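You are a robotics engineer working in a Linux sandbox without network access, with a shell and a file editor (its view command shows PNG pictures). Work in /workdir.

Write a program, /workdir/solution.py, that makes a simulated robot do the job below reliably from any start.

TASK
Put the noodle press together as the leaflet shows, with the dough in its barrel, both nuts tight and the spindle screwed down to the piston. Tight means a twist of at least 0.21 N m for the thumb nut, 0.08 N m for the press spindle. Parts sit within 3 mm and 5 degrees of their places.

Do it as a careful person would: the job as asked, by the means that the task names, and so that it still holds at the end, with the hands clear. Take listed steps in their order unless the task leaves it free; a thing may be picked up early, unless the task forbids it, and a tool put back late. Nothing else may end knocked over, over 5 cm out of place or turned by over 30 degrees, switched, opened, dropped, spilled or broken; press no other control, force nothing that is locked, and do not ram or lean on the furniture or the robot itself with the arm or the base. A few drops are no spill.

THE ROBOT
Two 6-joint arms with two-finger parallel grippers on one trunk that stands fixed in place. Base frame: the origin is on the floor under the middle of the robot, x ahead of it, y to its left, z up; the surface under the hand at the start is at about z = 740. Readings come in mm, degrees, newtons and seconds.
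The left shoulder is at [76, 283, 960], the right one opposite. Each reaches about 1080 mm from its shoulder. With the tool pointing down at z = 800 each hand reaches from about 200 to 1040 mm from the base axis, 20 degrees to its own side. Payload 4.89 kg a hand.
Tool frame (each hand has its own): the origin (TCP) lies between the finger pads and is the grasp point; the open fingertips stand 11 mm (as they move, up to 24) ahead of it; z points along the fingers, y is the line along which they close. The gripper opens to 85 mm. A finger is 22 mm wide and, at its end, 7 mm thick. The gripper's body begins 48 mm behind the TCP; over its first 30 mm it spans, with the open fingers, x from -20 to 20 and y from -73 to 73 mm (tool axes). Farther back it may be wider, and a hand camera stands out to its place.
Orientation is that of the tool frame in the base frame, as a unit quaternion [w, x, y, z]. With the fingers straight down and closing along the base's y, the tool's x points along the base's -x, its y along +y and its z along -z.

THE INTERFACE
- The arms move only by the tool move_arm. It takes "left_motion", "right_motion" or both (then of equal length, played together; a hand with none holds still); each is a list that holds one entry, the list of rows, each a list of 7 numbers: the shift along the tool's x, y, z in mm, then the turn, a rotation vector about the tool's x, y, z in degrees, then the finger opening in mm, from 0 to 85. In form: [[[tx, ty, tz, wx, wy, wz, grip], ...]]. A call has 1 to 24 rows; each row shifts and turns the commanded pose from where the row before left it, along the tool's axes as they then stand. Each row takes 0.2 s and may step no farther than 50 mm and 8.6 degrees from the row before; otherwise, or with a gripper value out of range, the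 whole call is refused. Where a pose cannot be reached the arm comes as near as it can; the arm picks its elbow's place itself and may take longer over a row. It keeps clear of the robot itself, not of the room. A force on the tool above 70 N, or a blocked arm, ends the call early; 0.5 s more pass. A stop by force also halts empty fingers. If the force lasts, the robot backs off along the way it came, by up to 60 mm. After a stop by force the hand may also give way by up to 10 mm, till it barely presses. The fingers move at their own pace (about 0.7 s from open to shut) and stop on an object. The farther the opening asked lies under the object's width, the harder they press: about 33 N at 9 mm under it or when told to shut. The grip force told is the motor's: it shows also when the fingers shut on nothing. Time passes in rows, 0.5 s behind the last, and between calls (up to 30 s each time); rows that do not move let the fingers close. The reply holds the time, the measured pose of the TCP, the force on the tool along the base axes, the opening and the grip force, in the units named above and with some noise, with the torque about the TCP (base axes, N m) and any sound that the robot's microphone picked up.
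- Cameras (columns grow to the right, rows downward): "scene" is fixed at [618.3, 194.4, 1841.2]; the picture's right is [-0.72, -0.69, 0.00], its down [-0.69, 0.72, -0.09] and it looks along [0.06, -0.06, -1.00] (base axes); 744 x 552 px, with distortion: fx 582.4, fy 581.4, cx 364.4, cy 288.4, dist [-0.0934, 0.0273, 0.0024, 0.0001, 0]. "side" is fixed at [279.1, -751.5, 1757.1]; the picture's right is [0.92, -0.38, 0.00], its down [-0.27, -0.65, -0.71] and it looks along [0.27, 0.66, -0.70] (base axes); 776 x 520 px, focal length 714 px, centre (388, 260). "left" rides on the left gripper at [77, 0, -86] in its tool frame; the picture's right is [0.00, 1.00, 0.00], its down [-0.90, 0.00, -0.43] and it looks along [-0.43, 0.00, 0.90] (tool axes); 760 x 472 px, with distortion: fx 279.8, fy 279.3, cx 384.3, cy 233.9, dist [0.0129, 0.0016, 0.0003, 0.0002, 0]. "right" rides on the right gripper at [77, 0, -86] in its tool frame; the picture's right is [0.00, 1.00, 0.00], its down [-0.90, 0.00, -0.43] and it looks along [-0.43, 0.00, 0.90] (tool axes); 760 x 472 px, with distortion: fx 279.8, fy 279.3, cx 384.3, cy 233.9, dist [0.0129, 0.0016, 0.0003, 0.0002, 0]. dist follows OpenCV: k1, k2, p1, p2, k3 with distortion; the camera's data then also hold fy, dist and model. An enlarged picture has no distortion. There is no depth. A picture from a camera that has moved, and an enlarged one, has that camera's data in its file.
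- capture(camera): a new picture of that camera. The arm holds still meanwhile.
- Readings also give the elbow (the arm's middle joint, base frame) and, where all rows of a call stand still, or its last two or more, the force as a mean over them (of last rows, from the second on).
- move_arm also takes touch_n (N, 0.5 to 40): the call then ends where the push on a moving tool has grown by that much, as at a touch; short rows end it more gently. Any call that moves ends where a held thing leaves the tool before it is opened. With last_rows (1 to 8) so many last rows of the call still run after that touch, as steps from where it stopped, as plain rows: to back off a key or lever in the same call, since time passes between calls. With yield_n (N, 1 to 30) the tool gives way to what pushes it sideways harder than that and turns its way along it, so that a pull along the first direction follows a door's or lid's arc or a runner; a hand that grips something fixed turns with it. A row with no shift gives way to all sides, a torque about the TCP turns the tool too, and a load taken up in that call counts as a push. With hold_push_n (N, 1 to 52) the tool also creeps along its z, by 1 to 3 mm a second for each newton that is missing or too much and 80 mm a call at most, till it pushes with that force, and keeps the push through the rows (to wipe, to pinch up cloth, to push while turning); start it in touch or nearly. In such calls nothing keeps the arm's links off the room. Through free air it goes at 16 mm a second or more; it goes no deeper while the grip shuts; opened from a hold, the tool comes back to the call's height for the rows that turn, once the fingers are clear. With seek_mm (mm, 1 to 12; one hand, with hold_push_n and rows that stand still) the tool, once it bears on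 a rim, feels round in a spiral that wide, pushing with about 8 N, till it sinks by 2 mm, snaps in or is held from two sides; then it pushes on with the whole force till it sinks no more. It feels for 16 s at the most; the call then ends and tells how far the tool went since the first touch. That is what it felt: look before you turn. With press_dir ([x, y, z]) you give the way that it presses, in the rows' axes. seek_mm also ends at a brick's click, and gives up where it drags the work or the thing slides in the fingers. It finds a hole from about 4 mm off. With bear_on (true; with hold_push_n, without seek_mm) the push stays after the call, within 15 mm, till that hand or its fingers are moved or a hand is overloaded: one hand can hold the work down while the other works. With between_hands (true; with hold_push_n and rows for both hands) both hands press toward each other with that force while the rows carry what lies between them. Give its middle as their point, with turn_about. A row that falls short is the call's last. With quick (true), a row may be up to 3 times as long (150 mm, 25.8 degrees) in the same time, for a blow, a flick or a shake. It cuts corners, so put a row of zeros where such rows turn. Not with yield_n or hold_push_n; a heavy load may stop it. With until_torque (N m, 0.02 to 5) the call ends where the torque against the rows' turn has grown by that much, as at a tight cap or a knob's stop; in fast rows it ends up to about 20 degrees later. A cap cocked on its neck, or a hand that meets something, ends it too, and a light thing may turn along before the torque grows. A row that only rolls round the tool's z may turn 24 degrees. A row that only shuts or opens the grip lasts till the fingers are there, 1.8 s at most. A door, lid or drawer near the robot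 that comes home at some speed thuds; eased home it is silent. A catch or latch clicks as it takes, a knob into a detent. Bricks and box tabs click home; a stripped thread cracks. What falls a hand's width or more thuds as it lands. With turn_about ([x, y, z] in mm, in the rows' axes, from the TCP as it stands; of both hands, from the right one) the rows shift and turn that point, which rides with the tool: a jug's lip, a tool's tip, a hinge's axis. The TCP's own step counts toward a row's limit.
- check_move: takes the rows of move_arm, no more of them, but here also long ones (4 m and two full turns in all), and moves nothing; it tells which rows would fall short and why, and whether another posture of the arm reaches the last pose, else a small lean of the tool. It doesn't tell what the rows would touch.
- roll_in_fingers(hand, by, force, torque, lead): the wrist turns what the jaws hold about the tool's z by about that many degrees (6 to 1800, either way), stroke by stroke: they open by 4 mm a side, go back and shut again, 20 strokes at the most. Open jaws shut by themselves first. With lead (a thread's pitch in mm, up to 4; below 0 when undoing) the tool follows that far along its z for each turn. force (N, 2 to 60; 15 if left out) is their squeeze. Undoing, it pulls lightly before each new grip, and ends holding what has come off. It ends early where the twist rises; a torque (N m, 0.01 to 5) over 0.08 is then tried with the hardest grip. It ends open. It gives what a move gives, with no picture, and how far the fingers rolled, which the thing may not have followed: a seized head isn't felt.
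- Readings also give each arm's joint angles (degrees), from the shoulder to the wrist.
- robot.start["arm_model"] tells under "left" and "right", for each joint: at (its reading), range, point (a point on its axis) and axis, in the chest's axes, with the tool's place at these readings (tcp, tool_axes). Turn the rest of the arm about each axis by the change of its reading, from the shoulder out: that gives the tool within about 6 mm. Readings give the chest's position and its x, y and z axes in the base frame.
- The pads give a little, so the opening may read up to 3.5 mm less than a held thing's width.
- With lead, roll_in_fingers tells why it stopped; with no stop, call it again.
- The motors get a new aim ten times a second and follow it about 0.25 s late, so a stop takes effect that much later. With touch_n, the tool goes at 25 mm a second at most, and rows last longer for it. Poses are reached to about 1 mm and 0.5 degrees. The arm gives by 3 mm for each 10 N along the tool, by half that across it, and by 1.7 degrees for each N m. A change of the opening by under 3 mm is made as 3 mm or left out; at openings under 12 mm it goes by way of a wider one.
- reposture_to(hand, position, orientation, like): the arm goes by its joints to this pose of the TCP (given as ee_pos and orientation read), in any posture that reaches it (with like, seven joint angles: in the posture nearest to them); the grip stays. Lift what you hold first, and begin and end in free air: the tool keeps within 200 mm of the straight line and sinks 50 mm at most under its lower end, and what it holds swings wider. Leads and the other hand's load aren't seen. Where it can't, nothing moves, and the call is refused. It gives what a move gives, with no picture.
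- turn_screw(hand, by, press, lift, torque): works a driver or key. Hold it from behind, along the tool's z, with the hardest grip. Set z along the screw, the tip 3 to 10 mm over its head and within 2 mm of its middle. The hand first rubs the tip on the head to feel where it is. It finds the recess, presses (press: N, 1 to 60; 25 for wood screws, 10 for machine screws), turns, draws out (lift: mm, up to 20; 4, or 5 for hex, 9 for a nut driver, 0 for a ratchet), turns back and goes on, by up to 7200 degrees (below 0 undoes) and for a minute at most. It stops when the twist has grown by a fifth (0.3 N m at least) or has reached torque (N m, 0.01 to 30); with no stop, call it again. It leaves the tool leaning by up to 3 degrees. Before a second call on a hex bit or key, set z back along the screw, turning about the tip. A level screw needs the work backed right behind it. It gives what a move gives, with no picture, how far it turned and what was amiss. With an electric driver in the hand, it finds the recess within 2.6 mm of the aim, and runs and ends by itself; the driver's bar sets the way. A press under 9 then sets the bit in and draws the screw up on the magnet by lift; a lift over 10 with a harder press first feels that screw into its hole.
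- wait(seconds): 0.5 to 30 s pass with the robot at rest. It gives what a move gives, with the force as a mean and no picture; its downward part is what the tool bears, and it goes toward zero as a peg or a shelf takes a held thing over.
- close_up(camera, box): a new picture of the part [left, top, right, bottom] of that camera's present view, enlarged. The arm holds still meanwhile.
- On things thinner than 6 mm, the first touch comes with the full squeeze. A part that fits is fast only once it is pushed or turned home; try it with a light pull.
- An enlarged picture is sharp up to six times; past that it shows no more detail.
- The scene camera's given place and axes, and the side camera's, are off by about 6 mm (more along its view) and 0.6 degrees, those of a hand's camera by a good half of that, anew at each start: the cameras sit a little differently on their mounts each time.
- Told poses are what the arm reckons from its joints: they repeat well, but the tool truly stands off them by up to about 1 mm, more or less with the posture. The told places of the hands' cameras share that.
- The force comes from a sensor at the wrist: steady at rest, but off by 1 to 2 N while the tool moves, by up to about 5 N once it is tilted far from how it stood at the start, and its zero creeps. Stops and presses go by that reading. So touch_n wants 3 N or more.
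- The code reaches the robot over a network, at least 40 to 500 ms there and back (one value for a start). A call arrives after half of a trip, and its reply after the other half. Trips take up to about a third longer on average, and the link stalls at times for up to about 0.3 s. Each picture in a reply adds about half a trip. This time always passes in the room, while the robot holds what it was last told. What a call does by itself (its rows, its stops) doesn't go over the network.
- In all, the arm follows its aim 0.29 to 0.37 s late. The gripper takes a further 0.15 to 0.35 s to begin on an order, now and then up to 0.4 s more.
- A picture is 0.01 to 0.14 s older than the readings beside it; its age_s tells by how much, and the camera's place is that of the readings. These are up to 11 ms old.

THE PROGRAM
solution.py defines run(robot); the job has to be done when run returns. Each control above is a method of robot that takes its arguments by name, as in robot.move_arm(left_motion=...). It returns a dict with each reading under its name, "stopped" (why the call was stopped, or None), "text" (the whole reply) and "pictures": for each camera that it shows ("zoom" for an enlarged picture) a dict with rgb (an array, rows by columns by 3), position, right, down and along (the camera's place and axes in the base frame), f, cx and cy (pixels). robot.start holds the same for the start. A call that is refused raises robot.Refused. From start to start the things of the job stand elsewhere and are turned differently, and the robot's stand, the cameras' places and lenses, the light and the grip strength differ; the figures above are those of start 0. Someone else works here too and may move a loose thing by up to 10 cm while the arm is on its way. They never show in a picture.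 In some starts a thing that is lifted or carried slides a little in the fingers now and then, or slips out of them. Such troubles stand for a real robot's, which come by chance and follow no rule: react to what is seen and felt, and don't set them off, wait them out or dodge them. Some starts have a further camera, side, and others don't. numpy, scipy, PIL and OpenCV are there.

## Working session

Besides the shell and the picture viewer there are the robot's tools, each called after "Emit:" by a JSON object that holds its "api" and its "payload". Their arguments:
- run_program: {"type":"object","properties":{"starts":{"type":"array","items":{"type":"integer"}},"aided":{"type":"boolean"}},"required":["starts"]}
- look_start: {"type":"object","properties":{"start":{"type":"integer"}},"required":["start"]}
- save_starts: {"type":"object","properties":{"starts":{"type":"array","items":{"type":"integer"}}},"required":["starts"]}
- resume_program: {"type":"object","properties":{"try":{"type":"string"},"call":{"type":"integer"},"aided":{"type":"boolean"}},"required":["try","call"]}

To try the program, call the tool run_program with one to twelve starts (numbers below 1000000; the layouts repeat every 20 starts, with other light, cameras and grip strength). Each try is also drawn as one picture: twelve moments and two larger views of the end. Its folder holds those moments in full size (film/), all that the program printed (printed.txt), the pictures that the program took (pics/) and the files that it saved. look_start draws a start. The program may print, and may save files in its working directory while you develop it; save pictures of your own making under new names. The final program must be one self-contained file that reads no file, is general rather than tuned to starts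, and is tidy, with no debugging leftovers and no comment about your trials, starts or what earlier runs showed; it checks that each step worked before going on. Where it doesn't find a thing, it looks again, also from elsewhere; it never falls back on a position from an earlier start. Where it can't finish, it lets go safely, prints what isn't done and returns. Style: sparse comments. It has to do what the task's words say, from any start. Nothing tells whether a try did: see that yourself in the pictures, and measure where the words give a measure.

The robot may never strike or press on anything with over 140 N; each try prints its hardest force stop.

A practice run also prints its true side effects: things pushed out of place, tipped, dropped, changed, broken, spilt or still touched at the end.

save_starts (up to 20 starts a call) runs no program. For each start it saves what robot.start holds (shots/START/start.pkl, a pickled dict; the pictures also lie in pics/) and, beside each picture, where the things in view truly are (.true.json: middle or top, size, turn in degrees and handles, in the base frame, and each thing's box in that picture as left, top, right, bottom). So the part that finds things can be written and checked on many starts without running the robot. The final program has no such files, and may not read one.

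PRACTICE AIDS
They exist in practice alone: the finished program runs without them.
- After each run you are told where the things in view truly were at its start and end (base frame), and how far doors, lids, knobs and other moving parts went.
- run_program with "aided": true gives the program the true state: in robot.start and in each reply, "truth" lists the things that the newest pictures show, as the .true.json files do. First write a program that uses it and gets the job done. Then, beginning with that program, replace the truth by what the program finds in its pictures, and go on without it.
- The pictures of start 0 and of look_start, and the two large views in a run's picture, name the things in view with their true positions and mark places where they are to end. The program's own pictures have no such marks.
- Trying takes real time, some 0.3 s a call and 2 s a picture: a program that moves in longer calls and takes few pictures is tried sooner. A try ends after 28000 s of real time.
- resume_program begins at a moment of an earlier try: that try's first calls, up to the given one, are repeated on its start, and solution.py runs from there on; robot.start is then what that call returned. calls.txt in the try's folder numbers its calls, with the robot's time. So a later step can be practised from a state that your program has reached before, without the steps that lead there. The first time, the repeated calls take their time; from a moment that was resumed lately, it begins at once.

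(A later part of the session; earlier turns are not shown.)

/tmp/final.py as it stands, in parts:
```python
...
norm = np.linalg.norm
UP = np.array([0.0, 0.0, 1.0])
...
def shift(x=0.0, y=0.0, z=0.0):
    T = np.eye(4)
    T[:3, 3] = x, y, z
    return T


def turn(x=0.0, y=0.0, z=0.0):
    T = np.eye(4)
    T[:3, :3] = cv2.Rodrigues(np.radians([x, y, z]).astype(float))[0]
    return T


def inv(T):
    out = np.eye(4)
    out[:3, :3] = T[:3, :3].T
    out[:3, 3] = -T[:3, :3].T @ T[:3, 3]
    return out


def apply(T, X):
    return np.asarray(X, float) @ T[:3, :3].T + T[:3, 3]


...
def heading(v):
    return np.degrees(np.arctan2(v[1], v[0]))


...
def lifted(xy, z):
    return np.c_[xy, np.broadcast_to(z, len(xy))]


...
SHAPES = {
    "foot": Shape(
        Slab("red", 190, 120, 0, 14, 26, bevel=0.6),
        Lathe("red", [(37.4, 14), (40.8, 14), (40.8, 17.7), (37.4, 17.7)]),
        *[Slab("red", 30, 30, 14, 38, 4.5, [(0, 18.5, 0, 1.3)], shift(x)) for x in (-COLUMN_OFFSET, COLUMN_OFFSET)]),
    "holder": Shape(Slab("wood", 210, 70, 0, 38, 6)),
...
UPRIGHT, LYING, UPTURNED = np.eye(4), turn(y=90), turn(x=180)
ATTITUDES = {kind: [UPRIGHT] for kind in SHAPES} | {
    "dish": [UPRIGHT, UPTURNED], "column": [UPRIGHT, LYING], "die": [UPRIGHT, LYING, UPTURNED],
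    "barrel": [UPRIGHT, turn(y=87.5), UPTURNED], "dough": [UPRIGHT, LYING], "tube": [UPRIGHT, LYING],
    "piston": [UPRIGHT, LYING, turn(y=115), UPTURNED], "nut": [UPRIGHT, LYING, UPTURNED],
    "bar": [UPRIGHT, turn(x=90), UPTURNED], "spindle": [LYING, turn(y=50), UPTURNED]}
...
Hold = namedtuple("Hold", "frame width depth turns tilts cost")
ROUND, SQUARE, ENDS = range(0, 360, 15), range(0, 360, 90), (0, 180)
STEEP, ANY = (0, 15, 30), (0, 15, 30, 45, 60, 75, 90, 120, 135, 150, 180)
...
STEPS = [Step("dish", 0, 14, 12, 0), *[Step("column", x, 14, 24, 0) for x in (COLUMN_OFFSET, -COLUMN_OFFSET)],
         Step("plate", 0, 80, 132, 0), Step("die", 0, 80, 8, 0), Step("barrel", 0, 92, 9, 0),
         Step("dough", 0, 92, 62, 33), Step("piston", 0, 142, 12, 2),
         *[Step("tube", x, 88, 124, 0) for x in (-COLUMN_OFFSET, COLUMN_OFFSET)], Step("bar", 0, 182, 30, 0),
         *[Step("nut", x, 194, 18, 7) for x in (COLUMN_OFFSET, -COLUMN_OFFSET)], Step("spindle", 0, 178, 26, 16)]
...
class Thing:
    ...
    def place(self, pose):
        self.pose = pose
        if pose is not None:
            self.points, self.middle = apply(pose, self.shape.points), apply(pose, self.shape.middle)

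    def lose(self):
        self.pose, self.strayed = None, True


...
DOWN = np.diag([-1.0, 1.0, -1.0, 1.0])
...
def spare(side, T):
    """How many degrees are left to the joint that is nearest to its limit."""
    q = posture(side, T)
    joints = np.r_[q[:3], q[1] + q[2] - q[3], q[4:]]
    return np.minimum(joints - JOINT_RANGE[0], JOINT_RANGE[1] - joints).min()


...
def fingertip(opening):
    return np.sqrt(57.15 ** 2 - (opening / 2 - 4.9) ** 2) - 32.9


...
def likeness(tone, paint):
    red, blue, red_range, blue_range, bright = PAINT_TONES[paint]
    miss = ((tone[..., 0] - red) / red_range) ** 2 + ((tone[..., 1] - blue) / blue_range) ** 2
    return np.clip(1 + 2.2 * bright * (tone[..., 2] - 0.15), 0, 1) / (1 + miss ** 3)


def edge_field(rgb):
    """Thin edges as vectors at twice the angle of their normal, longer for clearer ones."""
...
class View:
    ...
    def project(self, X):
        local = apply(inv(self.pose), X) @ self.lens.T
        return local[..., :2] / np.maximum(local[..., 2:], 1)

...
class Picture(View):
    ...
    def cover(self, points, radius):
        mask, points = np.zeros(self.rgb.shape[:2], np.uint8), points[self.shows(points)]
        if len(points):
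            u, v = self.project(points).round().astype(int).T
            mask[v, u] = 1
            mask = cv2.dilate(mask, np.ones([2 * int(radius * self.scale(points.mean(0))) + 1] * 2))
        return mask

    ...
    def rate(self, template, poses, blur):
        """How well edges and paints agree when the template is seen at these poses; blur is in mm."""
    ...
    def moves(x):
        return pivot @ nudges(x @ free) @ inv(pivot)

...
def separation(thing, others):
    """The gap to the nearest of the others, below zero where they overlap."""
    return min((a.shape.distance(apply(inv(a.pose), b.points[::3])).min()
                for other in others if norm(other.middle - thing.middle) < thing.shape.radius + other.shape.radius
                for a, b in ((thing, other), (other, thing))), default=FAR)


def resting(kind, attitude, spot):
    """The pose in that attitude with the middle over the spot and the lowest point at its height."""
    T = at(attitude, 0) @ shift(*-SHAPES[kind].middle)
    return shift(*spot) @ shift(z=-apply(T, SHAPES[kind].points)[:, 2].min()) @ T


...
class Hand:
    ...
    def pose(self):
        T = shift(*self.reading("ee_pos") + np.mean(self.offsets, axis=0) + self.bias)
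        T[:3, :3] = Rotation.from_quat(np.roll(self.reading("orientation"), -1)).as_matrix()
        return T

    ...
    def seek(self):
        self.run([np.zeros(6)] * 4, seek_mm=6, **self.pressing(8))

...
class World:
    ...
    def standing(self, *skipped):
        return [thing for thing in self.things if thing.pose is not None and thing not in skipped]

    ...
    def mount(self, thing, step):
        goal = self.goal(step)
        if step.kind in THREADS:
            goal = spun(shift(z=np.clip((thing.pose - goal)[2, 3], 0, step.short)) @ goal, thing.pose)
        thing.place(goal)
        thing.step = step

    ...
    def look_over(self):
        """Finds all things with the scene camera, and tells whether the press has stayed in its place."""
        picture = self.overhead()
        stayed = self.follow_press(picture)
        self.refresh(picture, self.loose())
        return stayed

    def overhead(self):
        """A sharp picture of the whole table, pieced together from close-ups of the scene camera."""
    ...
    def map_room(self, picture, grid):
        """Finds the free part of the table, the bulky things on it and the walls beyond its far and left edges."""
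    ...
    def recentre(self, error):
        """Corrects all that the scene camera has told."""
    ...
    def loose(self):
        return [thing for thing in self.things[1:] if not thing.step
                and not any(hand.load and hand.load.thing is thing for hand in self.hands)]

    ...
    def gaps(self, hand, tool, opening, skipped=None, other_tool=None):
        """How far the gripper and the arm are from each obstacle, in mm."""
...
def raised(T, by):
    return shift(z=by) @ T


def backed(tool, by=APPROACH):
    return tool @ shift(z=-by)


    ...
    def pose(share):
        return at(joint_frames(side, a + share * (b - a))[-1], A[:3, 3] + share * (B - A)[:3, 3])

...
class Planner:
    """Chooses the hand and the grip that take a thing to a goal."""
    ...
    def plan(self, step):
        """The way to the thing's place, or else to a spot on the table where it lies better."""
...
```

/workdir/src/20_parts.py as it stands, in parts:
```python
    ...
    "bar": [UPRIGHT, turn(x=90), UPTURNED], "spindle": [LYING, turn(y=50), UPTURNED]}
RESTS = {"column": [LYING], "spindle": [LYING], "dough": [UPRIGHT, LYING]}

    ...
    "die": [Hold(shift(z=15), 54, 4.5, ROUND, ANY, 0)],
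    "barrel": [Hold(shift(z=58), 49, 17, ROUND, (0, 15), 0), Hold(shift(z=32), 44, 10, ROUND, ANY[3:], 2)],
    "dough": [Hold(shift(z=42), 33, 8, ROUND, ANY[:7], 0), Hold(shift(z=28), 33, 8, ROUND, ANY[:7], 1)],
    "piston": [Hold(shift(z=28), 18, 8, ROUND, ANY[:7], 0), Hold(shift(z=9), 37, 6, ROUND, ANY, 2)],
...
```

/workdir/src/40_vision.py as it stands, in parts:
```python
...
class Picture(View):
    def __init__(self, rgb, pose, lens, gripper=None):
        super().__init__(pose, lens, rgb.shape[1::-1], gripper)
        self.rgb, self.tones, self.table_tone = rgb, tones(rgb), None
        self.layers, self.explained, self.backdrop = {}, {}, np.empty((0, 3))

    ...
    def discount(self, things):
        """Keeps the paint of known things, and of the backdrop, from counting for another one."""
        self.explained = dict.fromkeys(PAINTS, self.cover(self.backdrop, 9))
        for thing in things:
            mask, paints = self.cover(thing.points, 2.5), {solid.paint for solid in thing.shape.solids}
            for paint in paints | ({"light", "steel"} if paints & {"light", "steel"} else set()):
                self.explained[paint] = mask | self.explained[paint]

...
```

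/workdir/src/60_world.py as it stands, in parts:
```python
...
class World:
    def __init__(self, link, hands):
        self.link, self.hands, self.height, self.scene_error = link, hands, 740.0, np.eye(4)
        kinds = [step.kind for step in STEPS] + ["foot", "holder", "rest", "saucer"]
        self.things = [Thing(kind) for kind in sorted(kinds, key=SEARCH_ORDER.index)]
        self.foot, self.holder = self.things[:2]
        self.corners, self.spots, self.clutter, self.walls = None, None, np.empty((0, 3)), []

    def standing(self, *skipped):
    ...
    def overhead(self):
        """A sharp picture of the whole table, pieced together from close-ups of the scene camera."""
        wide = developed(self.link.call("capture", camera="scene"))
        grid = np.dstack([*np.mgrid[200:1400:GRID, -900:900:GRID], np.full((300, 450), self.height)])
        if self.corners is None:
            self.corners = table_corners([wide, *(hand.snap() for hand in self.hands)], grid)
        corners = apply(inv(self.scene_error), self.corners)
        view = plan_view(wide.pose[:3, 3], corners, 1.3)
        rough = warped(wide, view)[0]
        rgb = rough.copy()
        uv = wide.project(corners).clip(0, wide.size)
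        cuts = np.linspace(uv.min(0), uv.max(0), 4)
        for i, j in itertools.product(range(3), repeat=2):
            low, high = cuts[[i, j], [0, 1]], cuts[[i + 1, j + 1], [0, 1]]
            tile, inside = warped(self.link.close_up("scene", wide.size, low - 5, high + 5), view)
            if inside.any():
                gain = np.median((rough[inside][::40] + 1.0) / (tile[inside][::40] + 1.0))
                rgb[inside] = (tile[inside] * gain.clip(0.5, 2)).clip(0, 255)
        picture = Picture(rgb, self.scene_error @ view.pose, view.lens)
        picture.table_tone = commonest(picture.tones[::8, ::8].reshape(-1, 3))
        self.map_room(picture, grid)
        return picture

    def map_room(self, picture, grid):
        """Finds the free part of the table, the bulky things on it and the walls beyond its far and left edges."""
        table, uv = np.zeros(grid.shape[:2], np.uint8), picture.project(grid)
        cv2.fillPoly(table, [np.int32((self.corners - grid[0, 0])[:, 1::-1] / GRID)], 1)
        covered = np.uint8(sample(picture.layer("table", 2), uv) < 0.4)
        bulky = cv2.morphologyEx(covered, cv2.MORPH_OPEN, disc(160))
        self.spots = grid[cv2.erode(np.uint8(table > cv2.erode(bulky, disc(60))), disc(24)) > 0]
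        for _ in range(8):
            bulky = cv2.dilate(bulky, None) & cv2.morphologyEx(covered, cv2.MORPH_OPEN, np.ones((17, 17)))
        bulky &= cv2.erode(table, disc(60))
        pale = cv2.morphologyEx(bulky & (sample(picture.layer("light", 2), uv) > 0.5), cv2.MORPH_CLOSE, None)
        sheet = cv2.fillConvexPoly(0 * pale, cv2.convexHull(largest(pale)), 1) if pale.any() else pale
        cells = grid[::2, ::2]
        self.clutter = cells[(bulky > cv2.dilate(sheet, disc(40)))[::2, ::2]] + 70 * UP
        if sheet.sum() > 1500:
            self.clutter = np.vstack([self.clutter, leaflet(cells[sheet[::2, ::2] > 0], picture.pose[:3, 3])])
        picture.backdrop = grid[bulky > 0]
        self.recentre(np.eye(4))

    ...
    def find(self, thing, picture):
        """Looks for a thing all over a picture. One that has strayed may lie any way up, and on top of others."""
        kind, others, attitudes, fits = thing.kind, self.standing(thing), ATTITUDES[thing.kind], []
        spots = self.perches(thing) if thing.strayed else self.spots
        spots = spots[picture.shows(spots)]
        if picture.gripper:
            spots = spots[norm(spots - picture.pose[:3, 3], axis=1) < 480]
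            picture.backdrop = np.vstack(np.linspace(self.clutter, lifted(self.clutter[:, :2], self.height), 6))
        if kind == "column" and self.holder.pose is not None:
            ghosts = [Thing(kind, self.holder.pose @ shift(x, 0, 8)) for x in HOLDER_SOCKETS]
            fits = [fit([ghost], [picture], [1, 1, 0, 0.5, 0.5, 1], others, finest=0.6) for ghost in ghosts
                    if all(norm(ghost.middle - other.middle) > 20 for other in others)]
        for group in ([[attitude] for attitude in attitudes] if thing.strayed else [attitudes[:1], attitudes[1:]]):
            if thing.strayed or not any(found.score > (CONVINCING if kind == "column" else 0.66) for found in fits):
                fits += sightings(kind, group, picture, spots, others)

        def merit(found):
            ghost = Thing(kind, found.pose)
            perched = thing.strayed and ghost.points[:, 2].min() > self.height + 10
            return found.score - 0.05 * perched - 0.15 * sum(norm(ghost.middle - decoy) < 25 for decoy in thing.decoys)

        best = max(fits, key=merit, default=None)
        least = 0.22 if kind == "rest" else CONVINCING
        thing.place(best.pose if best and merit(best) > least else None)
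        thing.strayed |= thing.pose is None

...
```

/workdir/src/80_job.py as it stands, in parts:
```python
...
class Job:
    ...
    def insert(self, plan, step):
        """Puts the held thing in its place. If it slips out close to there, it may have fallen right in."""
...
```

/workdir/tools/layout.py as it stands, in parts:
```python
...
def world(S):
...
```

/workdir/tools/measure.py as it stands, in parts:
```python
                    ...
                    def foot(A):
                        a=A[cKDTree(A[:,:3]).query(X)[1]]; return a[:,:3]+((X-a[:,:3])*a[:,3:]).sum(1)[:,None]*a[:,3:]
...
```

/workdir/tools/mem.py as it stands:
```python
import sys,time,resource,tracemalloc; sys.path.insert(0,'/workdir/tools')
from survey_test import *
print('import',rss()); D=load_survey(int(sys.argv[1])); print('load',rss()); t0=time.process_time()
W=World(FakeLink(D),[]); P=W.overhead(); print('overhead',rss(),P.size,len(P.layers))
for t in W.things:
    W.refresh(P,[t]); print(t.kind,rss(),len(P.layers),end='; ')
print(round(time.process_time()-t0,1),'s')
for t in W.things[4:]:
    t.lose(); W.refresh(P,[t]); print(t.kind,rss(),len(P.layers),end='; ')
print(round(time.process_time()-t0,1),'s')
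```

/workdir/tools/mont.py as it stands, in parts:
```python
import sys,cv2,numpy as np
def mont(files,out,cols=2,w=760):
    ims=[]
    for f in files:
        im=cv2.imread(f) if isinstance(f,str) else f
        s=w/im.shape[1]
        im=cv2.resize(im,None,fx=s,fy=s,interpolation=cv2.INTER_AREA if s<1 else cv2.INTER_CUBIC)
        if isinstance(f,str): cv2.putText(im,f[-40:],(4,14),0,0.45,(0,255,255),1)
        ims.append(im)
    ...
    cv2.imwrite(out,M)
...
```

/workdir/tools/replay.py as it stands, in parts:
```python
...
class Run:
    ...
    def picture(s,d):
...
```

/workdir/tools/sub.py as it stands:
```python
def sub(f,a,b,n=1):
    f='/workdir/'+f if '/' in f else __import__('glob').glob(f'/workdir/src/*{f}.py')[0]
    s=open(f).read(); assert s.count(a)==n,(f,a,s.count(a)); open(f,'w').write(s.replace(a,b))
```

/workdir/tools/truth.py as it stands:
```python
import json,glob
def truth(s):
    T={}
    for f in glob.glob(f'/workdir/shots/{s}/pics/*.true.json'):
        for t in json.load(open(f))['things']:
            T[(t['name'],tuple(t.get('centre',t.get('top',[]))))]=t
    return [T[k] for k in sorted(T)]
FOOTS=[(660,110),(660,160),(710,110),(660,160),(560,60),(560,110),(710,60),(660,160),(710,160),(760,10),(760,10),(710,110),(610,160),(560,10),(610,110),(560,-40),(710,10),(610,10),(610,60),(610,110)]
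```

View /workdir/runs/035_start308/film.png

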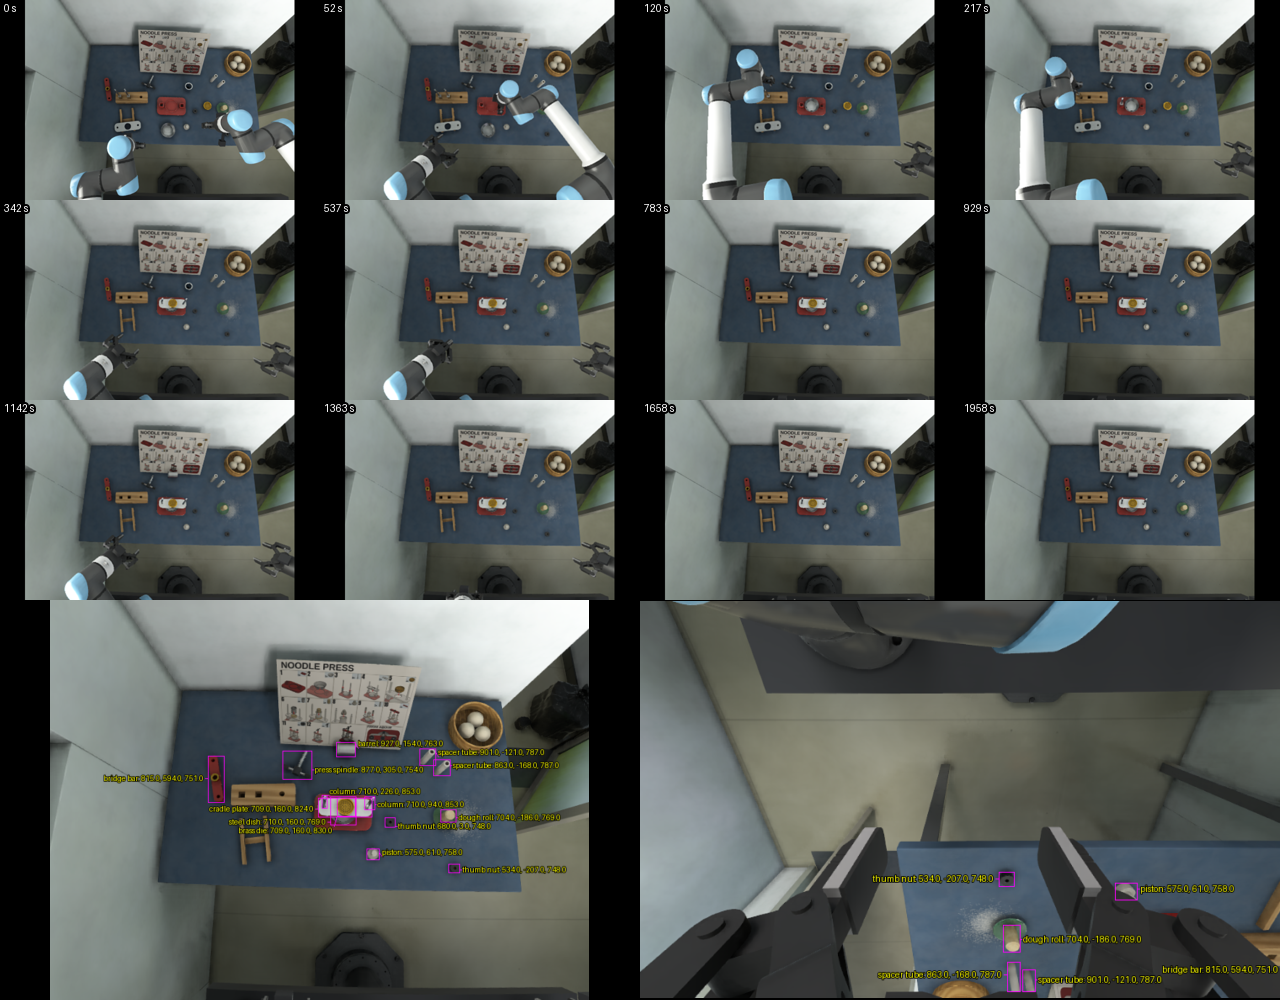

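```bash
cd /workdir; cat tools/survey_test.py | head -50; cat tools/dev.py | head -60; ls runs/035_start308/pics | wc -l; ls runs/035_start308/pics | head -40 | tr '\n' ' '; ls runs/035_start300/pics | tr '\n' ' '; head -c 1500 runs/035_start308/calls.txt
```

```text
import sys,time; sys.path.insert(0,'/workdir/tools')
from dev import *
class FakeLink:
    def __init__(s,D): s.D=D; s.k=0
    def call(s,c,**k): return {'pictures':{'a':[p for p in s.D['pics'] if p['tag']=='scene'][0]}}
    def close_up(s,*a):
        s.k+=1; return developed({'pictures':{'a':[p for p in s.D['pics'] if p['tag']=='tile'][s.k%9]}})
if __name__=='__main__':
  ims=[]
  for s in map(int,sys.argv[1:]):
    D=load_survey(s); t0=time.time(); W=World(FakeLink(D),[]); P=W.overhead(); th=true_things(D['truth'],s); out=[]; t1=time.time()
    for t in W.things:
        t2=time.time(); W.refresh(P,[t])
        if t.pose is None: out.append(t.kind+' NONE'); continue
        e=min([t.middle-apply(u.pose,u.shape.middle) for u in th if u.kind==t.kind]+[np.ones(3)*999],key=norm)
        if t.kind=='foot': off=e
        t.err=norm(e-off); t.dt=time.time()-t2
    for t in W.standing(): out.append(f'{t.kind} {fit([t],[P],[.5,.5,0,0,0,0],W.standing(t)).score:.2f}'+(f' E{t.err:.0f}' if 999>t.err>9 else '')+(f' T{t.dt:.0f}' if t.dt>2 else ''))
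    print(s,round(t1-t0,1),round(time.time()-t1,1),[round(l-n@[*FOOTS[s%20],0]-n@off) for n,l in W.walls],', '.join(out))
    im=overlay(P,[(t.shape,t.pose) for t in W.standing()])
    for u in P.project(W.clutter*[1,1,0]+[0,0,740]): cv2.circle(im,tuple((u*2).astype(int)),2,(0,0,255),-1)
    ims.append(im)
  mont(ims[-4:],'/workdir/view/a.png',2,990)
import sys,glob,pickle,numpy as np,cv2,types
sys.path.insert(0,'/workdir/tools')
np.set_printoptions(precision=2,suppress=True,linewidth=170)
from mont import mont
from scipy.spatial import cKDTree
from truth import truth,FOOTS
for _f in sorted(glob.glob('/workdir/src/*.py')):
    exec(compile(open(_f).read(),_f,'exec'))
def load_survey(s):
    D=pickle.load(open(sorted(glob.glob(f'/workdir/runs/*_start{s}/survey.pkl'))[-1],'rb'))
    for q in D['pics']+list(D['start']['pictures'].values()): q['rgb']=cv2.imdecode(q['rgb'],1)
    return D
def bgr(a,g=1.0): return np.ascontiguousarray(np.clip(np.asarray(a)*g,0,255).astype(np.uint8)[...,::-1])
NAMES={'bridge bar':'bar','dough roll':'dough','plate rest':'rest','press foot':'foot','barrel':'barrel','press spindle':'spindle','piston':'piston','steel dish':'dish','thumb nut':'nut','saucer':'saucer','spacer tube':'tube','column holder':'holder','column':'column','brass die':'die','cradle plate':'plate'}
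def true_things(rows,s=None):
    out={}
    for t in rows:
        if t['name'] not in NAMES: continue
        k=NAMES[t['name']]; R=turn(z=t['yaw'])
        if k=='spindle' and t['tilt']>5: R=R@turn(y=-t['tilt'])
        out[k,tuple(t['centre'])]=types.SimpleNamespace(kind=k,shape=SHAPES[k],pose=shift(*t['centre'])@R@shift(*-SHAPES[k].middle),tilt=t['tilt'])
    out=list(out.values())
    if s is not None and not any(t.kind=='foot' for t in out): out.append(types.SimpleNamespace(kind='foot',shape=SHAPES['foot'],pose=shift(*FOOTS[s%20],740)@turn(z=-90),tilt=0))
    return out
def overlay(p,things,k=2,g=1.3,crop=None,others=()):
    im=cv2.resize(bgr(p.rgb,g),None,fx=k,fy=k,interpolation=cv2.INTER_CUBIC)
    for sh,T in things:
        E=p.template([types.SimpleNamespace(shape=sh,pose=T)],2,others)[0]
        for u in p.project(E[:,:3]): cv2.circle(im,tuple(np.round((u+.5)*k-.5).astype(int)),1,(0,255,0),-1)
    if crop:
        sh,T=things[0]; uv=(p.project(apply(T,sh.points))+.5)*k; c=(uv.min(0)+uv.max(0))/2; h=int(np.ptp(uv,axis=0).max()*crop)
        im=cv2.getRectSubPix(im,(min(h,1500),min(h,1500)),tuple(map(float,np.round(np.clip(c,0,np.array(im.shape[1::-1])-1)))))
    return im
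650
000_left.json 000_left.png 000_right.json 000_right.png 000_scene.json 000_scene.png 000_side.json 000_side.png 002_left.json 002_left.png 003_right.json 003_right.png 009_scene.json 009_scene.png 010_left.json 010_left.png 011_right.json 011_right.png 012_zoom.json 012_zoom.png 013_zoom.json 013_zoom.png 014_zoom.json 014_zoom.png 015_zoom.json 015_zoom.png 016_zoom.json 016_zoom.png 017_zoom.json 017_zoom.png 018_zoom.json 018_zoom.png 019_zoom.json 019_zoom.png 020_zoom.json 020_zoom.png 023_zoom.json 023_zoom.png 027_zoom.json 027_zoom.png 000_left.json 000_left.png 000_right.json 000_right.png 000_scene.json 000_scene.png 000_side.json 000_side.png 002_left.json 002_left.png 003_right.json 003_right.png 009_scene.json 009_scene.png 010_left.json 010_left.png 011_right.json 011_right.png 012_zoom.json 012_zoom.png 013_zoom.json 013_zoom.png 014_zoom.json 014_zoom.png 015_zoom.json 015_zoom.png 016_zoom.json 016_zoom.png 017_zoom.json 017_zoom.png 018_zoom.json 018_zoom.png 019_zoom.json 019_zoom.png 020_zoom.json 020_zoom.png 1 1.1 s wait
2 1.2 s capture
3 1.4 s capture
4 3.0 s move_arm
5 6.3 s move_arm
6 7.6 s move_arm
7 10.2 s move_arm
8 10.2 s capture
9 10.4 s capture
10 10.6 s capture
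11 11.4 s close_up
12 11.6 s close_up
13 11.8 s close_up
14 12.0 s close_up
15 12.2 s close_up
16 12.4 s close_up
17 12.6 s close_up
18 12.8 s close_up
19 13.0 s close_up
20 17.0 s move_arm
21 17.4 s close_up
22 25.7 s move_arm
23 27.5 s move_arm
24 27.9 s close_up
25 33.9 s move_arm
26 34.3 s close_up
27 39.1 s move_arm
28 44.5 s move_arm
29 44.9 s close_up
30 52.4 s move_arm
31 54.0 s move_arm
32 54.2 s close_up
33 58.6 s move_arm
34 59.0 s close_up
35 63.1 s move_arm
36 64.7 s move_arm
37 66.2 s move_arm
38 67.3 s move_arm
39 71.2 s move_arm
40 71.5 s capture
41 72.4 s close_up
42 74.8 s move_arm
43 75.1 s close_up
44 79.7 s move_arm
45 83.6 s move_arm
46 83.9 s close_up
47 85.3 s move_arm
48 88.5 s move_arm
49 89.6 s move_arm
50 91.3 s move_arm
51 94.1 s move_arm
52 97.9 s move_arm
53 98.2 s close_up
54 98.8 s close_up
55 100.7 s move_arm
56 101.9 s move_arm
57 103.6 s move_arm
58 105.2 s move_arm
59 107.1 s move_arm
60 107.5 s close_up
61 108.1 s close_up
62 113.4 s move_arm
63 115.5 s move_arm
64 118.7 s move_arm
65 119.0 s capture
66 119.8 s close_up
67 122.8 s move_arm
68 123.1 s close_up
69 135.8 s move_arm
70 140.8 s move_arm
71 141.1 s close_up
72 142.4 s move_arm
73 145.8 s move_arm
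74 147.6 s move_arm
75 150.3 s move_arm
76 154.8 s move_arm
77 155.2 s close_up
78 155.8 s close_up
79 159.1 s move_arm
```

```bash
cd /workdir; python3 - <<'E'
import sys; sys.path.insert(0,'tools')
from sub import sub
sub('geometry','from functools import cache\n','from functools import cache, cached_property\n')
sub('geometry','from scipy.stats import siegelslopes\n','')
sub('world','''    normal = apply(turn(z=-heading([1, siegelslopes(edge[:, 0], edge[:, 1])[0]])) @ turn(y=-56), UP)
''','''    chords = edge[len(edge) // 2:] - edge[:-(len(edge) // 2)]
    normal = apply(turn(z=np.median(heading(chords.T)) - 90) @ turn(y=-56), UP)
''')
sub('vision','''    def layer(self, name, blur=0.0):
        """The edge field or the likeness to a paint, blurred by about so many pixels. The last few are kept."""
        blur = blur and 2 ** (round(2 * np.log2(max(blur, 1.0))) / 2)
        if (name, blur) in self.layers:
            image = self.layers.pop((name, blur))
        elif not blur:
            image = edge_field(self.rgb) if name == "edges" else likeness(self.tones - self.table_tone, name)
        else:
            image = smooth(self.layer(name), blur)
            if name == "edges":
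                image /= np.maximum(np.hypot(image[..., :1], image[..., 1:]), 0.4 / blur)
        self.layers = dict([*self.layers.items(), ((name, blur), image)][-14:])
''','''    @cached_property
    def edges(self):
        return edge_field(self.rgb)

    def layer(self, name, blur=0.0):
        """The edge field or the likeness to a paint, blurred by about so many pixels. The last few are kept."""
        blur = blur and 2 ** (round(2 * np.log2(max(blur, 1.0))) / 2)
        if (name, blur) in self.layers:
            image = self.layers.pop((name, blur))
        elif name == "edges":
            image = smooth(self.edges, blur)
            image /= np.maximum(np.hypot(image[..., :1], image[..., 1:]), 0.4 / blur)
        else:
            image = smooth(self.layer(name), blur) if blur else likeness(self.tones - self.table_tone, name)
        self.layers = dict([*self.layers.items(), ((name, blur), image)][-(KEPT_BYTES // self.rgb.nbytes):])
''')
sub('vision','''def smooth(image, sigma):''','''KEPT_BYTES = 30_000_000


def smooth(image, sigma):''')
E
export OMP_NUM_THREADS=1; python3 tools/mem.py 035_start300 | cut -c1-420 & python3 tools/mem.py 035_start305 t | tail -1; wait
```

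```text
{'tones': (34, 59), 'shows': (6, 33), 'likeness': (23, 130), 'table_corners': (15, 35), 'warped': (11, 42), 'sightings': (49, 130), 'nudges': (0, 89), 'edge_field': (88, 154), 'rate': (88, 154)}
import (108, 108)
overhead (215, 215) [1599  949]
foot (282, 281); holder (282, 281); rest (282, 281); saucer (282, 281); plate (282, 281); bar (282, 281); dish (282, 281); die (282, 281); dough (282, 281); column (282, 281); column (282, 281); spindle (310, 344); tube (310, 344); tube (310, 344); barrel (310, 344); piston (310, 344); nut (310, 344); nut (310, 344); 15.2 s {('black', 2.0): ('float32', 5), ('black', 0.0): ('float32', 5), ('edges', 1.4142135623730951)
plate (310, 344); bar (310, 344); dish (310, 344); die (310, 344); dough (310, 344); column (310, 344); column (310, 344); spindle (305, 344); tube (305, 344); tube (305, 344); barrel (305, 344); piston (305, 344); nut (299, 344); nut (287, 344); 46.1 s
```

```bash
cd /workdir; python3 - <<'E'
import sys; sys.path.insert(0,'tools')
from sub import sub
sub('vision','''    image = np.sqrt(smooth(rgb.astype(np.float32), 1.1) + 6) * 100
    dx, dy = cv2.Sobel(image, -1, 1, 0), cv2.Sobel(image, -1, 0, 1)
    field = np.dstack([(dx * dx - dy * dy).sum(2), 2 * (dx * dy).sum(2)])
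    strength = np.hypot(field[..., 0], field[..., 1])
    faint = 10 * np.percentile(strength[strength > 0][::7], 40) + 80 ** 2
    thin = cv2.Canny(dx.astype(np.int16), dy.astype(np.int16), 10, 10, L2gradient=True) > 0
''','''    image = np.int16(np.sqrt(smooth(rgb.astype(np.float32), 1.1) + 6) * 100)
    dx, dy = cv2.Sobel(image, -1, 1, 0), cv2.Sobel(image, -1, 0, 1)
    thin = cv2.Canny(dx, dy, 10, 10, L2gradient=True) > 0
    field = np.dstack([np.einsum("ijk,ijk->ij", a, b, dtype=np.float32) for a, b in ((dx - dy, dx + dy), (2 * dx, dy))])
    del image, dx, dy
    strength = np.hypot(field[..., 0], field[..., 1])
    faint = 10 * np.percentile(strength[strength > 0][::7], 40) + 80 ** 2
''')
sub('vision','''        yield moves @ ghost.pose, picture.rate(template, inv(picture.pose) @ moves, step / 2).clip(0).prod(0)
''','''        ratings = picture.rate(template, inv(picture.pose) @ moves, step / 2).clip(0).prod(0)
        if ratings.max() > 0.02:
            yield moves[ratings > 0.02] @ ghost.pose, ratings[ratings > 0.02]
''')
sub('vision','max(0.02, 0.4 * ratings.max())','0.4 * ratings.max()')
E
export OMP_NUM_THREADS=1; python3 tools/mem.py 035_start300 | cut -c1-420 & python3 tools/mem.py 035_start305 t | tail -1; wait
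```

```text
{'tones': (34, 59), 'shows': (6, 33), 'likeness': (23, 130), 'table_corners': (15, 35), 'warped': (11, 42), 'sightings': (49, 130), 'nudges': (0, 89), 'edge_field': (65, 131), 'rate': (65, 131)}
import (109, 108)
overhead (216, 215) [1599  949]
foot (237, 253); holder (250, 253); rest (250, 253); saucer (256, 256); plate (256, 256); bar (266, 265); dish (266, 265); die (241, 265); dough (258, 265); column (258, 265); column (258, 265); spindle (270, 270); tube (270, 270); tube (270, 270); barrel (270, 270); piston (270, 270); nut (270, 270); nut (270, 270); 15.7 s {('black', 2.0): ('float32', 5), ('black', 0.0): ('float32', 5), ('edges', 1.4142135623730951)
plate (228, 270); bar (275, 274); dish (251, 274); die (263, 274); dough (254, 274); column (253, 274); column (243, 274); spindle (264, 276); tube (264, 276); tube (264, 276); barrel (257, 276); piston (269, 276); nut (272, 276); nut (269, 276); 49.9 s
```

```bash
cd /workdir; python3 - <<'E'
import sys; sys.path.insert(0,'tools')
from sub import sub
sub('vision','[-(KEPT_BYTES // self.rgb.nbytes):]','[-14 if self.gripper else -6:]')
sub('vision','''KEPT_BYTES = 30_000_000


''','')
E
cat > /tmp/b.py <<'E'
import sys; sys.path.insert(0,'/workdir/tools')
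from pics import *
W=pic_world('035_start308'); W.look_over(); print(W.foot.pose[:3,3])
W.recentre(shift(*(np.array([710,160,740])-W.foot.pose[:3,3])))
W.link.seek(216); P=W.overhead()
im=bgr(P.rgb,1.3)
for u in P.project(P.backdrop): cv2.circle(im,tuple(u.astype(int)),0,(0,0,255),-1)
c=P.project(np.array([960,154,760.])).astype(int); im=im[max(c[1]-190,0):c[1]+150,c[0]-330:c[0]+330]
cv2.imwrite('/workdir/view/a.png',cv2.resize(im,None,fx=1.6,fy=1.6))
C=W.clutter; C=C[abs(C[:,1]-154)<5]; print(C[np.argsort(C[:,0])][:12].round().tolist())
C=W.clutter; C=C[abs(C[:,1]-254)<5]; print(C[np.argsort(C[:,0])][:6].round().tolist())
E
python3 /tmp/b.py; ls runs/035_start308/pics | grep png | awk -F_ '$1>225 && $1<306' | grep -v zoom | tr '\n' ' '
```

```text
[713.07 163.84 740.  ]
[[928.0, 156.0, 740.0], [933.0, 157.0, 748.0], [938.0, 149.0, 755.0], [938.0, 157.0, 755.0], [942.0, 150.0, 762.0], [943.0, 158.0, 762.0], [947.0, 151.0, 769.0], [947.0, 158.0, 769.0], [952.0, 151.0, 776.0], [957.0, 152.0, 783.0], [961.0, 153.0, 790.0], [966.0, 153.0, 797.0]]
[[934.0, 252.0, 745.0], [939.0, 252.0, 752.0], [944.0, 252.0, 759.0], [948.0, 252.0, 766.0], [953.0, 252.0, 773.0], [958.0, 252.0, 780.0]]
237_left.png 241_left.png 244_left.png 248_left.png 251_right.png 255_left.png 258_right.png 262_left.png 265_right.png 268_left.png 274_scene.png 295_left.png 298_left.png 303_left.png 
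```

View /workdir/view/a.png

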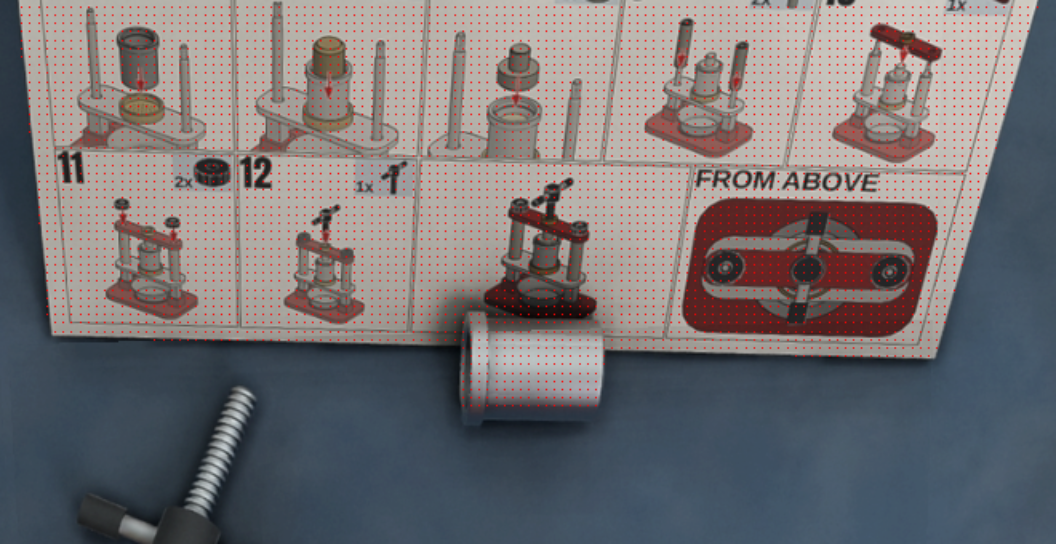

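```bash
cd /workdir; python3 - <<'E'
import sys; sys.path.insert(0,'tools')
from sub import sub
sub('world','''        self.corners, self.spots, self.clutter, self.walls = None, None, np.empty((0, 3)), []
''','''        self.corners, self.spots, self.backdrop, self.clutter, self.walls = None, None, None, np.empty((0, 3)), []
''')
sub('world','''        self.map_room(picture, grid)
        return picture
''','''        if self.spots is None:
            self.map_room(picture, grid)
        picture.backdrop = self.backdrop
        return picture
''')
sub('world','''        picture.backdrop = grid[bulky > 0]
''','''        self.backdrop = picture.cover(grid[bulky > 0], 5)
''')
sub('world','''            picture.backdrop = np.vstack(np.linspace(self.clutter, lifted(self.clutter[:, :2], self.height), 6))
''','''            beneath = np.linspace(self.clutter, lifted(self.clutter[:, :2], self.height), 6)
            picture.backdrop = picture.cover(np.vstack(beneath), 9)
''')
sub('vision','''{}, {}, np.empty((0, 3))''','''{}, {}, np.zeros(rgb.shape[:2], np.uint8)''')
sub('vision','''self.cover(self.backdrop, 9))''','''self.backdrop)''')
sub('parts','''RESTS = {"column": [LYING], "spindle": [LYING], "dough": [UPRIGHT, LYING]}''','''RESTS = {"column": [LYING], "spindle": [LYING], "dough": [UPRIGHT, LYING], "barrel": ATTITUDES["barrel"][:2]}''')
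sub('parts','''Hold(shift(z=32), 44, 10, ROUND, ANY[3:], 2)],''','''Hold(shift(z=32), 44, 10, ROUND, ANY[3:], 2),
               Hold(shift(0, 19, 31) @ turn(x=-90), 62, 10, ROUND, (0,), 8)],''')
sub('parts','''Hold(shift(z=28), 33, 8, ROUND, ANY[:7], 1)],''','''Hold(shift(z=28), 33, 8, ROUND, ANY[:7], 1),
              Hold(shift(z=25) @ turn(x=-90), 50, 8, ROUND, (0,), 8)],''')
E
cat tools/layout.py | head -40; cat exp/inject.py
cat > /tmp/b.py <<'E'
import sys; sys.path.insert(0,'/workdir/tools')
from pics import *
import dev
W=pic_world('035_start308'); W.look_over(); print([t.kind for t in W.things if t.pose is None])
W.recentre(shift(*(np.array([710,160,740])-W.foot.pose[:3,3])))
for s in STEPS[:5]:
    t=next(t for t in W.loose() if t.kind==s.kind); W.mount(t,s)
b=next(t for t in W.things if t.kind=='barrel')
S=dev.sightings
def sg(*a,**k):
    r=S(*a,**k); print('  ',a[0],[(round(f.score,2),apply(f.pose,SHAPES[a[0]].middle).round().tolist()) for f in r[:2]]); return r
dev.sightings=sg
for n in (216,306):
    b.lose(); W.link.seek(n); W.look_over(); print(b.pose is not None and b.middle)
E
python3 /tmp/b.py | sed 's/np.float64//g' | cut -c1-200
```

```text
# world(S) = offline World of layout S (20..39) from the cached survey, hands at their posts
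import sys,os; sys.path.insert(0,'/workdir/tools')
from plan_test import *
from survey_test import FakeLink
def world(S):
    f=f'/workdir/old/layout{S}.pkl'
    if not os.path.exists(f):
        W=World(FakeLink(load_survey(S)),[]); W.overhead()
        pickle.dump((W.corners,W.spots,W.clutter,W.walls,pickle.load(open(f'/tmp/world{S}.pkl','rb'))),open(f,'wb'))
    hands=[]; w=World(None,hands); w.corners,w.spots,w.clutter,w.walls,poses=pickle.load(open(f,'rb'))
    for t,p in zip(w.things,poses): t.place(p)
    w.recentre(aligned('foot',shift(*FOOTS[S%20],740)@turn(z=-90),w.foot.pose)@inv(w.foot.pose))
    for side in INWARD:
        o=types.SimpleNamespace(side=side,pose=post(w,side),opening=85,span=85,mount=MOUNT,load=None)
        o.view=lambda tool,o=o: View(tool@o.mount,np.array([[280,0,380],[0,280,236],[0,0,1.]]),(760,472),(tool,o.span)); hands.append(o)
    return w


# ---- practice only: let things fall while they are carried
_rng = None; _todo = set()
_call2 = Link.call
def _c2(self, control, **k):
    global _rng
    j = _S["job"]
    if control == "move_arm" and j:
        side = "left" if "left_motion" in k else "right"; hand = j.hands[[h.side for h in j.hands].index(side)]
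        fr = [f.name for f in _tb.extract_stack()]
        if _rng is None:
            _rng = np.random.default_rng(int(abs(hand.wide.lens[0, 0]) * 1000) + int(hand.wide.rgb.sum()))
            _todo.update(_rng.choice(DROP_KINDS, DROP_COUNT, replace=False)); _log("NOTE drops", *_todo)
        if hand.load and "guide" in fr and "travel" in fr and hand.load.thing.kind in _todo:
            _todo.discard(hand.load.thing.kind)
            rows = [list(r) for r in k[side + "_motion"][0]]; n = int(_rng.integers(0, max(1, len(rows) - 6)))
            for r in rows[n:]: r[6] = min(85., hand.load.width + 22.)
            r = _call2(self, control, **{side + "_motion": [rows[:n + 3]]})
            _log("NOTE INJECT", hand.load.thing.kind, "row", n, "of", len(rows), r[side + "_ee_pos"])
            r = _call2(self, control, **{side + "_motion": [[[0, 0, 0, 0, 0, 0, float(hand.opening)]]]})
            r["stopped"] = self.readings["stopped"] = "the held thing left the tool"
            return r
    return _call2(self, control, **k)
Link.call = _c2
DROP_KINDS, DROP_COUNT = ["dish", "column", "plate", "die", "barrel", "dough", "piston", "tube", "bar", "nut", "spindle"], 4
[]
   foot [((0.38), [710.0, 161.0, 759.0]), ((0.38), [710.0, 161.0, 759.0])]
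   barrel [((0.33), [682.0, -229.0, 771.0]), ((0.31), [664.0, -223.0, 771.0])]
   barrel [((0.51), [926.0, 154.0, 763.0]), ((0.43), [921.0, 153.0, 763.0])]
   barrel [((0.28), [689.0, -254.0, 771.0]), ((0.23), [700.0, -191.0, 780.0])]
[925.72 153.79 763.25]
   foot [((0.38), [710.0, 161.0, 759.0]), ((0.38), [710.0, 161.0, 759.0])]
   barrel [((0.34), [682.0, -229.0, 771.0]), ((0.3), [664.0, -223.0, 771.0])]
   barrel [((0.51), [926.0, 154.0, 763.0]), ((0.43), [921.0, 153.0, 763.0])]
   barrel [((0.26), [691.0, -257.0, 771.0]), ((0.23), [700.0, -191.0, 780.0])]
[925.71 153.77 763.25]
```

```bash
cd /workdir; cat > /tmp/leaf.py <<'E'
import sys,time; sys.path.insert(0,'/workdir/tools')
from layout import *
for S in map(int,sys.argv[1:]):
  for kind,att in (('barrel',1),('dough',1),('tube',1),('die',1),('nut',1),('piston',2),('column',1)):
    w=world(S); k=[s.kind for s in STEPS].index(kind)
    for s in STEPS[:k]:
        w.mount(next(t for t in w.loose() if t.kind==s.kind),s)
    t=next(t for t in w.loose() if t.kind==kind); f=w.foot.pose[:3,3]; n=np.array([np.sin(.96),0,-np.cos(.96)])
    for dy in (0,-90,90,-150):
        t.place(resting(kind,turn(z=90)@ATTITUDES[kind][att],f+[200,dy,0])); t.place(shift(-((t.points-f-[224,0,0])@n).max()/n[0])@t.pose)
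        if separation(t,w.standing(t))>0: break
    out=[]; t0=time.time()
    try:
        for _ in range(4):
            p=Planner(w,t,w.hands).plan(STEPS[k]); m=t.middle
            t.place(p.goal); out.append(f"{'drag' if p.grip is None else 'final' if p.final else 'over' if p.sequel else 'relay'} w{p.width} c{p.cost:.0f} "+('' if p.final else str((t.middle-m)[:2].round())))
            if p.final or p.sequel: break
    except Setback as e: out.append(str(e))
    print(S,kind,out,round(time.time()-t0),flush=True)
E
export OMP_NUM_THREADS=1; (timeout 500 python3 /tmp/leaf.py 28 24 & timeout 500 python3 /tmp/leaf.py 29 21; wait) 2>&1 | cut -c1-170
```

```text
28 barrel ['final w44 c15 '] 0
29 barrel ['the fingers cannot get at it'] 7
28 dough ['relay w50 c15 [-345. -218.]', 'final w33 c11 '] 12
28 tube ['the fingers cannot get at it'] 1
28 die ['final w54 c19 '] 1
28 nut ['the fingers cannot get at it'] 1
28 piston ['final w37 c22 '] 0
28 column ['drag wNone c-12 [-48.  13.]', 'final w18 c11 '] 2
24 barrel ['final w44 c15 '] 1
29 dough ['the fingers cannot get at it'] 13
29 tube ['the fingers cannot get at it'] 1
29 die ['the fingers cannot get at it'] 1
29 nut ['the fingers cannot get at it'] 1
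29 piston ['the fingers cannot get at it'] 1
29 column ['drag wNone c-11 [-65.  37.]', 'final w18 c12 '] 2
24 dough ['relay w50 c15 [-298. -186.]', 'final w33 c9 '] 9
24 tube ['drag wNone c-14 [-72. -19.]', 'final w22 c9 '] 6
21 barrel ['drag wNone c-15 [-38. -65.]', 'final w44 c11 '] 8
24 die ['relay w54 c14 [-360. -122.]', 'final w54 c6 '] 13
24 nut ['drag wNone c-15 [-72. -19.]', 'final w30 c11 '] 4
21 dough ['drag wNone c-14 [-38. -65.]', 'final w33 c14 '] 16
24 piston ['final w37 c22 '] 1
21 tube ['the fingers cannot get at it'] 2
24 column ['drag wNone c-15 [-53. -53.]', 'final w18 c10 '] 3
21 die ['drag wNone c-15 [-38. -65.]', 'relay w54 c11 [-306.  -84.]', 'final w54 c6 '] 15
21 nut ['drag wNone c-13 [-38. -65.]', 'final w30 c13 '] 2
21 piston ['drag wNone c-15 [-53. -53.]', 'final w37 c16 '] 2
21 column ['drag wNone c-11 [-38. -65.]', 'final w18 c12 '] 2
```

```bash
cd /workdir; cat > /tmp/leaf2.py <<'E'
import sys,time; sys.path.insert(0,'/workdir/tools')
from layout import *
for S,kind in ((28,'tube'),(28,'nut'),(29,'barrel'),(29,'nut'),(21,'tube')):
    w=world(S); k=[s.kind for s in STEPS].index(kind); att=1
    for s in STEPS[:k]:
        w.mount(next(t for t in w.loose() if t.kind==s.kind),s)
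    t=next(t for t in w.loose() if t.kind==kind); f=w.foot.pose[:3,3]; n=np.array([np.sin(.96),0,-np.cos(.96)])
    for dy in (0,-90,90,-150):
        t.place(resting(kind,turn(z=90)@ATTITUDES[kind][att],f+[200,dy,0])); t.place(shift(-((t.points-f-[224,0,0])@n).max()/n[0])@t.pose)
        if separation(t,w.standing(t))>0: break
    crest = t.points[t.points[:, 2] > t.points[:, 2].max() - 1]; top=min(crest, key=lambda point: norm(point - t.middle))
    print(S,kind,top,dy, 'clutter dist',norm(w.clutter-top,axis=1).min().round(1))
    for sl in (0,-30,-45,-60):
        R=[]
        for h in w.hands:
            best=(-99,)
            for yaw in range(0,360,30):
                T=shift(*top)@turn(0,sl)@turn(z=yaw)@backed(DOWN,fingertip(0)+abs(sl)/6)
                sp=min(spare(h.side,p) for p in (T,backed(T),raised(T,20))); g=min(w.gaps(h,p,0,t).min() for p in (T,backed(T)))
                best=max(best,(min(sp,g-1.5),yaw,round(sp),round(g)))
            R.append(best[1:])
        print('   ',sl,R)
E
OMP_NUM_THREADS=1 python3 /tmp/leaf2.py
```

```text
28 tube [930.03 158.04 761.73] 0 clutter dist 17.9
    0 [(330, -6, 7), (330, -22, 7)]
    -30 [(330, 43, -93), (330, -22, -87)]
    -45 [(330, 41, -92), (330, -4, -69)]
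    -60 [(), ()]
28 nut [928.16 160.37 769.35] 0 clutter dist 23.5
    0 [(330, -5, 13), (330, -22, 13)]
    -30 [(330, 44, -94), (330, -22, -81)]
    -45 [(), ()]
    -60 [(), ()]
29 barrel [969.33  35.91 788.83] 0 clutter dist 30.1
    0 [(330, -22, 19), (330, -22, 19)]
    -30 [(330, 18, -56), (330, 1, -54)]
    -45 [(330, 31, -44), (330, 19, -63)]
    -60 [(330, 30, -34), (330, 23, -64)]
29 nut [978.16  10.37 769.35] 0 clutter dist 12.7
    0 [(330, -22, 3), (330, -22, 3)]
    -30 [(330, 10, -83), (330, 4, -86)]
    -45 [(), ()]
    -60 [(), ()]
21 tube [880.03 158.04 761.73] 0 clutter dist 5.6
    0 [(330, 21, 0), (330, -22, 0)]
    -30 [(330, 48, -91), (330, 4, -94)]
    -45 [(330, 46, -92), (330, 18, -72)]
    -60 [(), ()]
```

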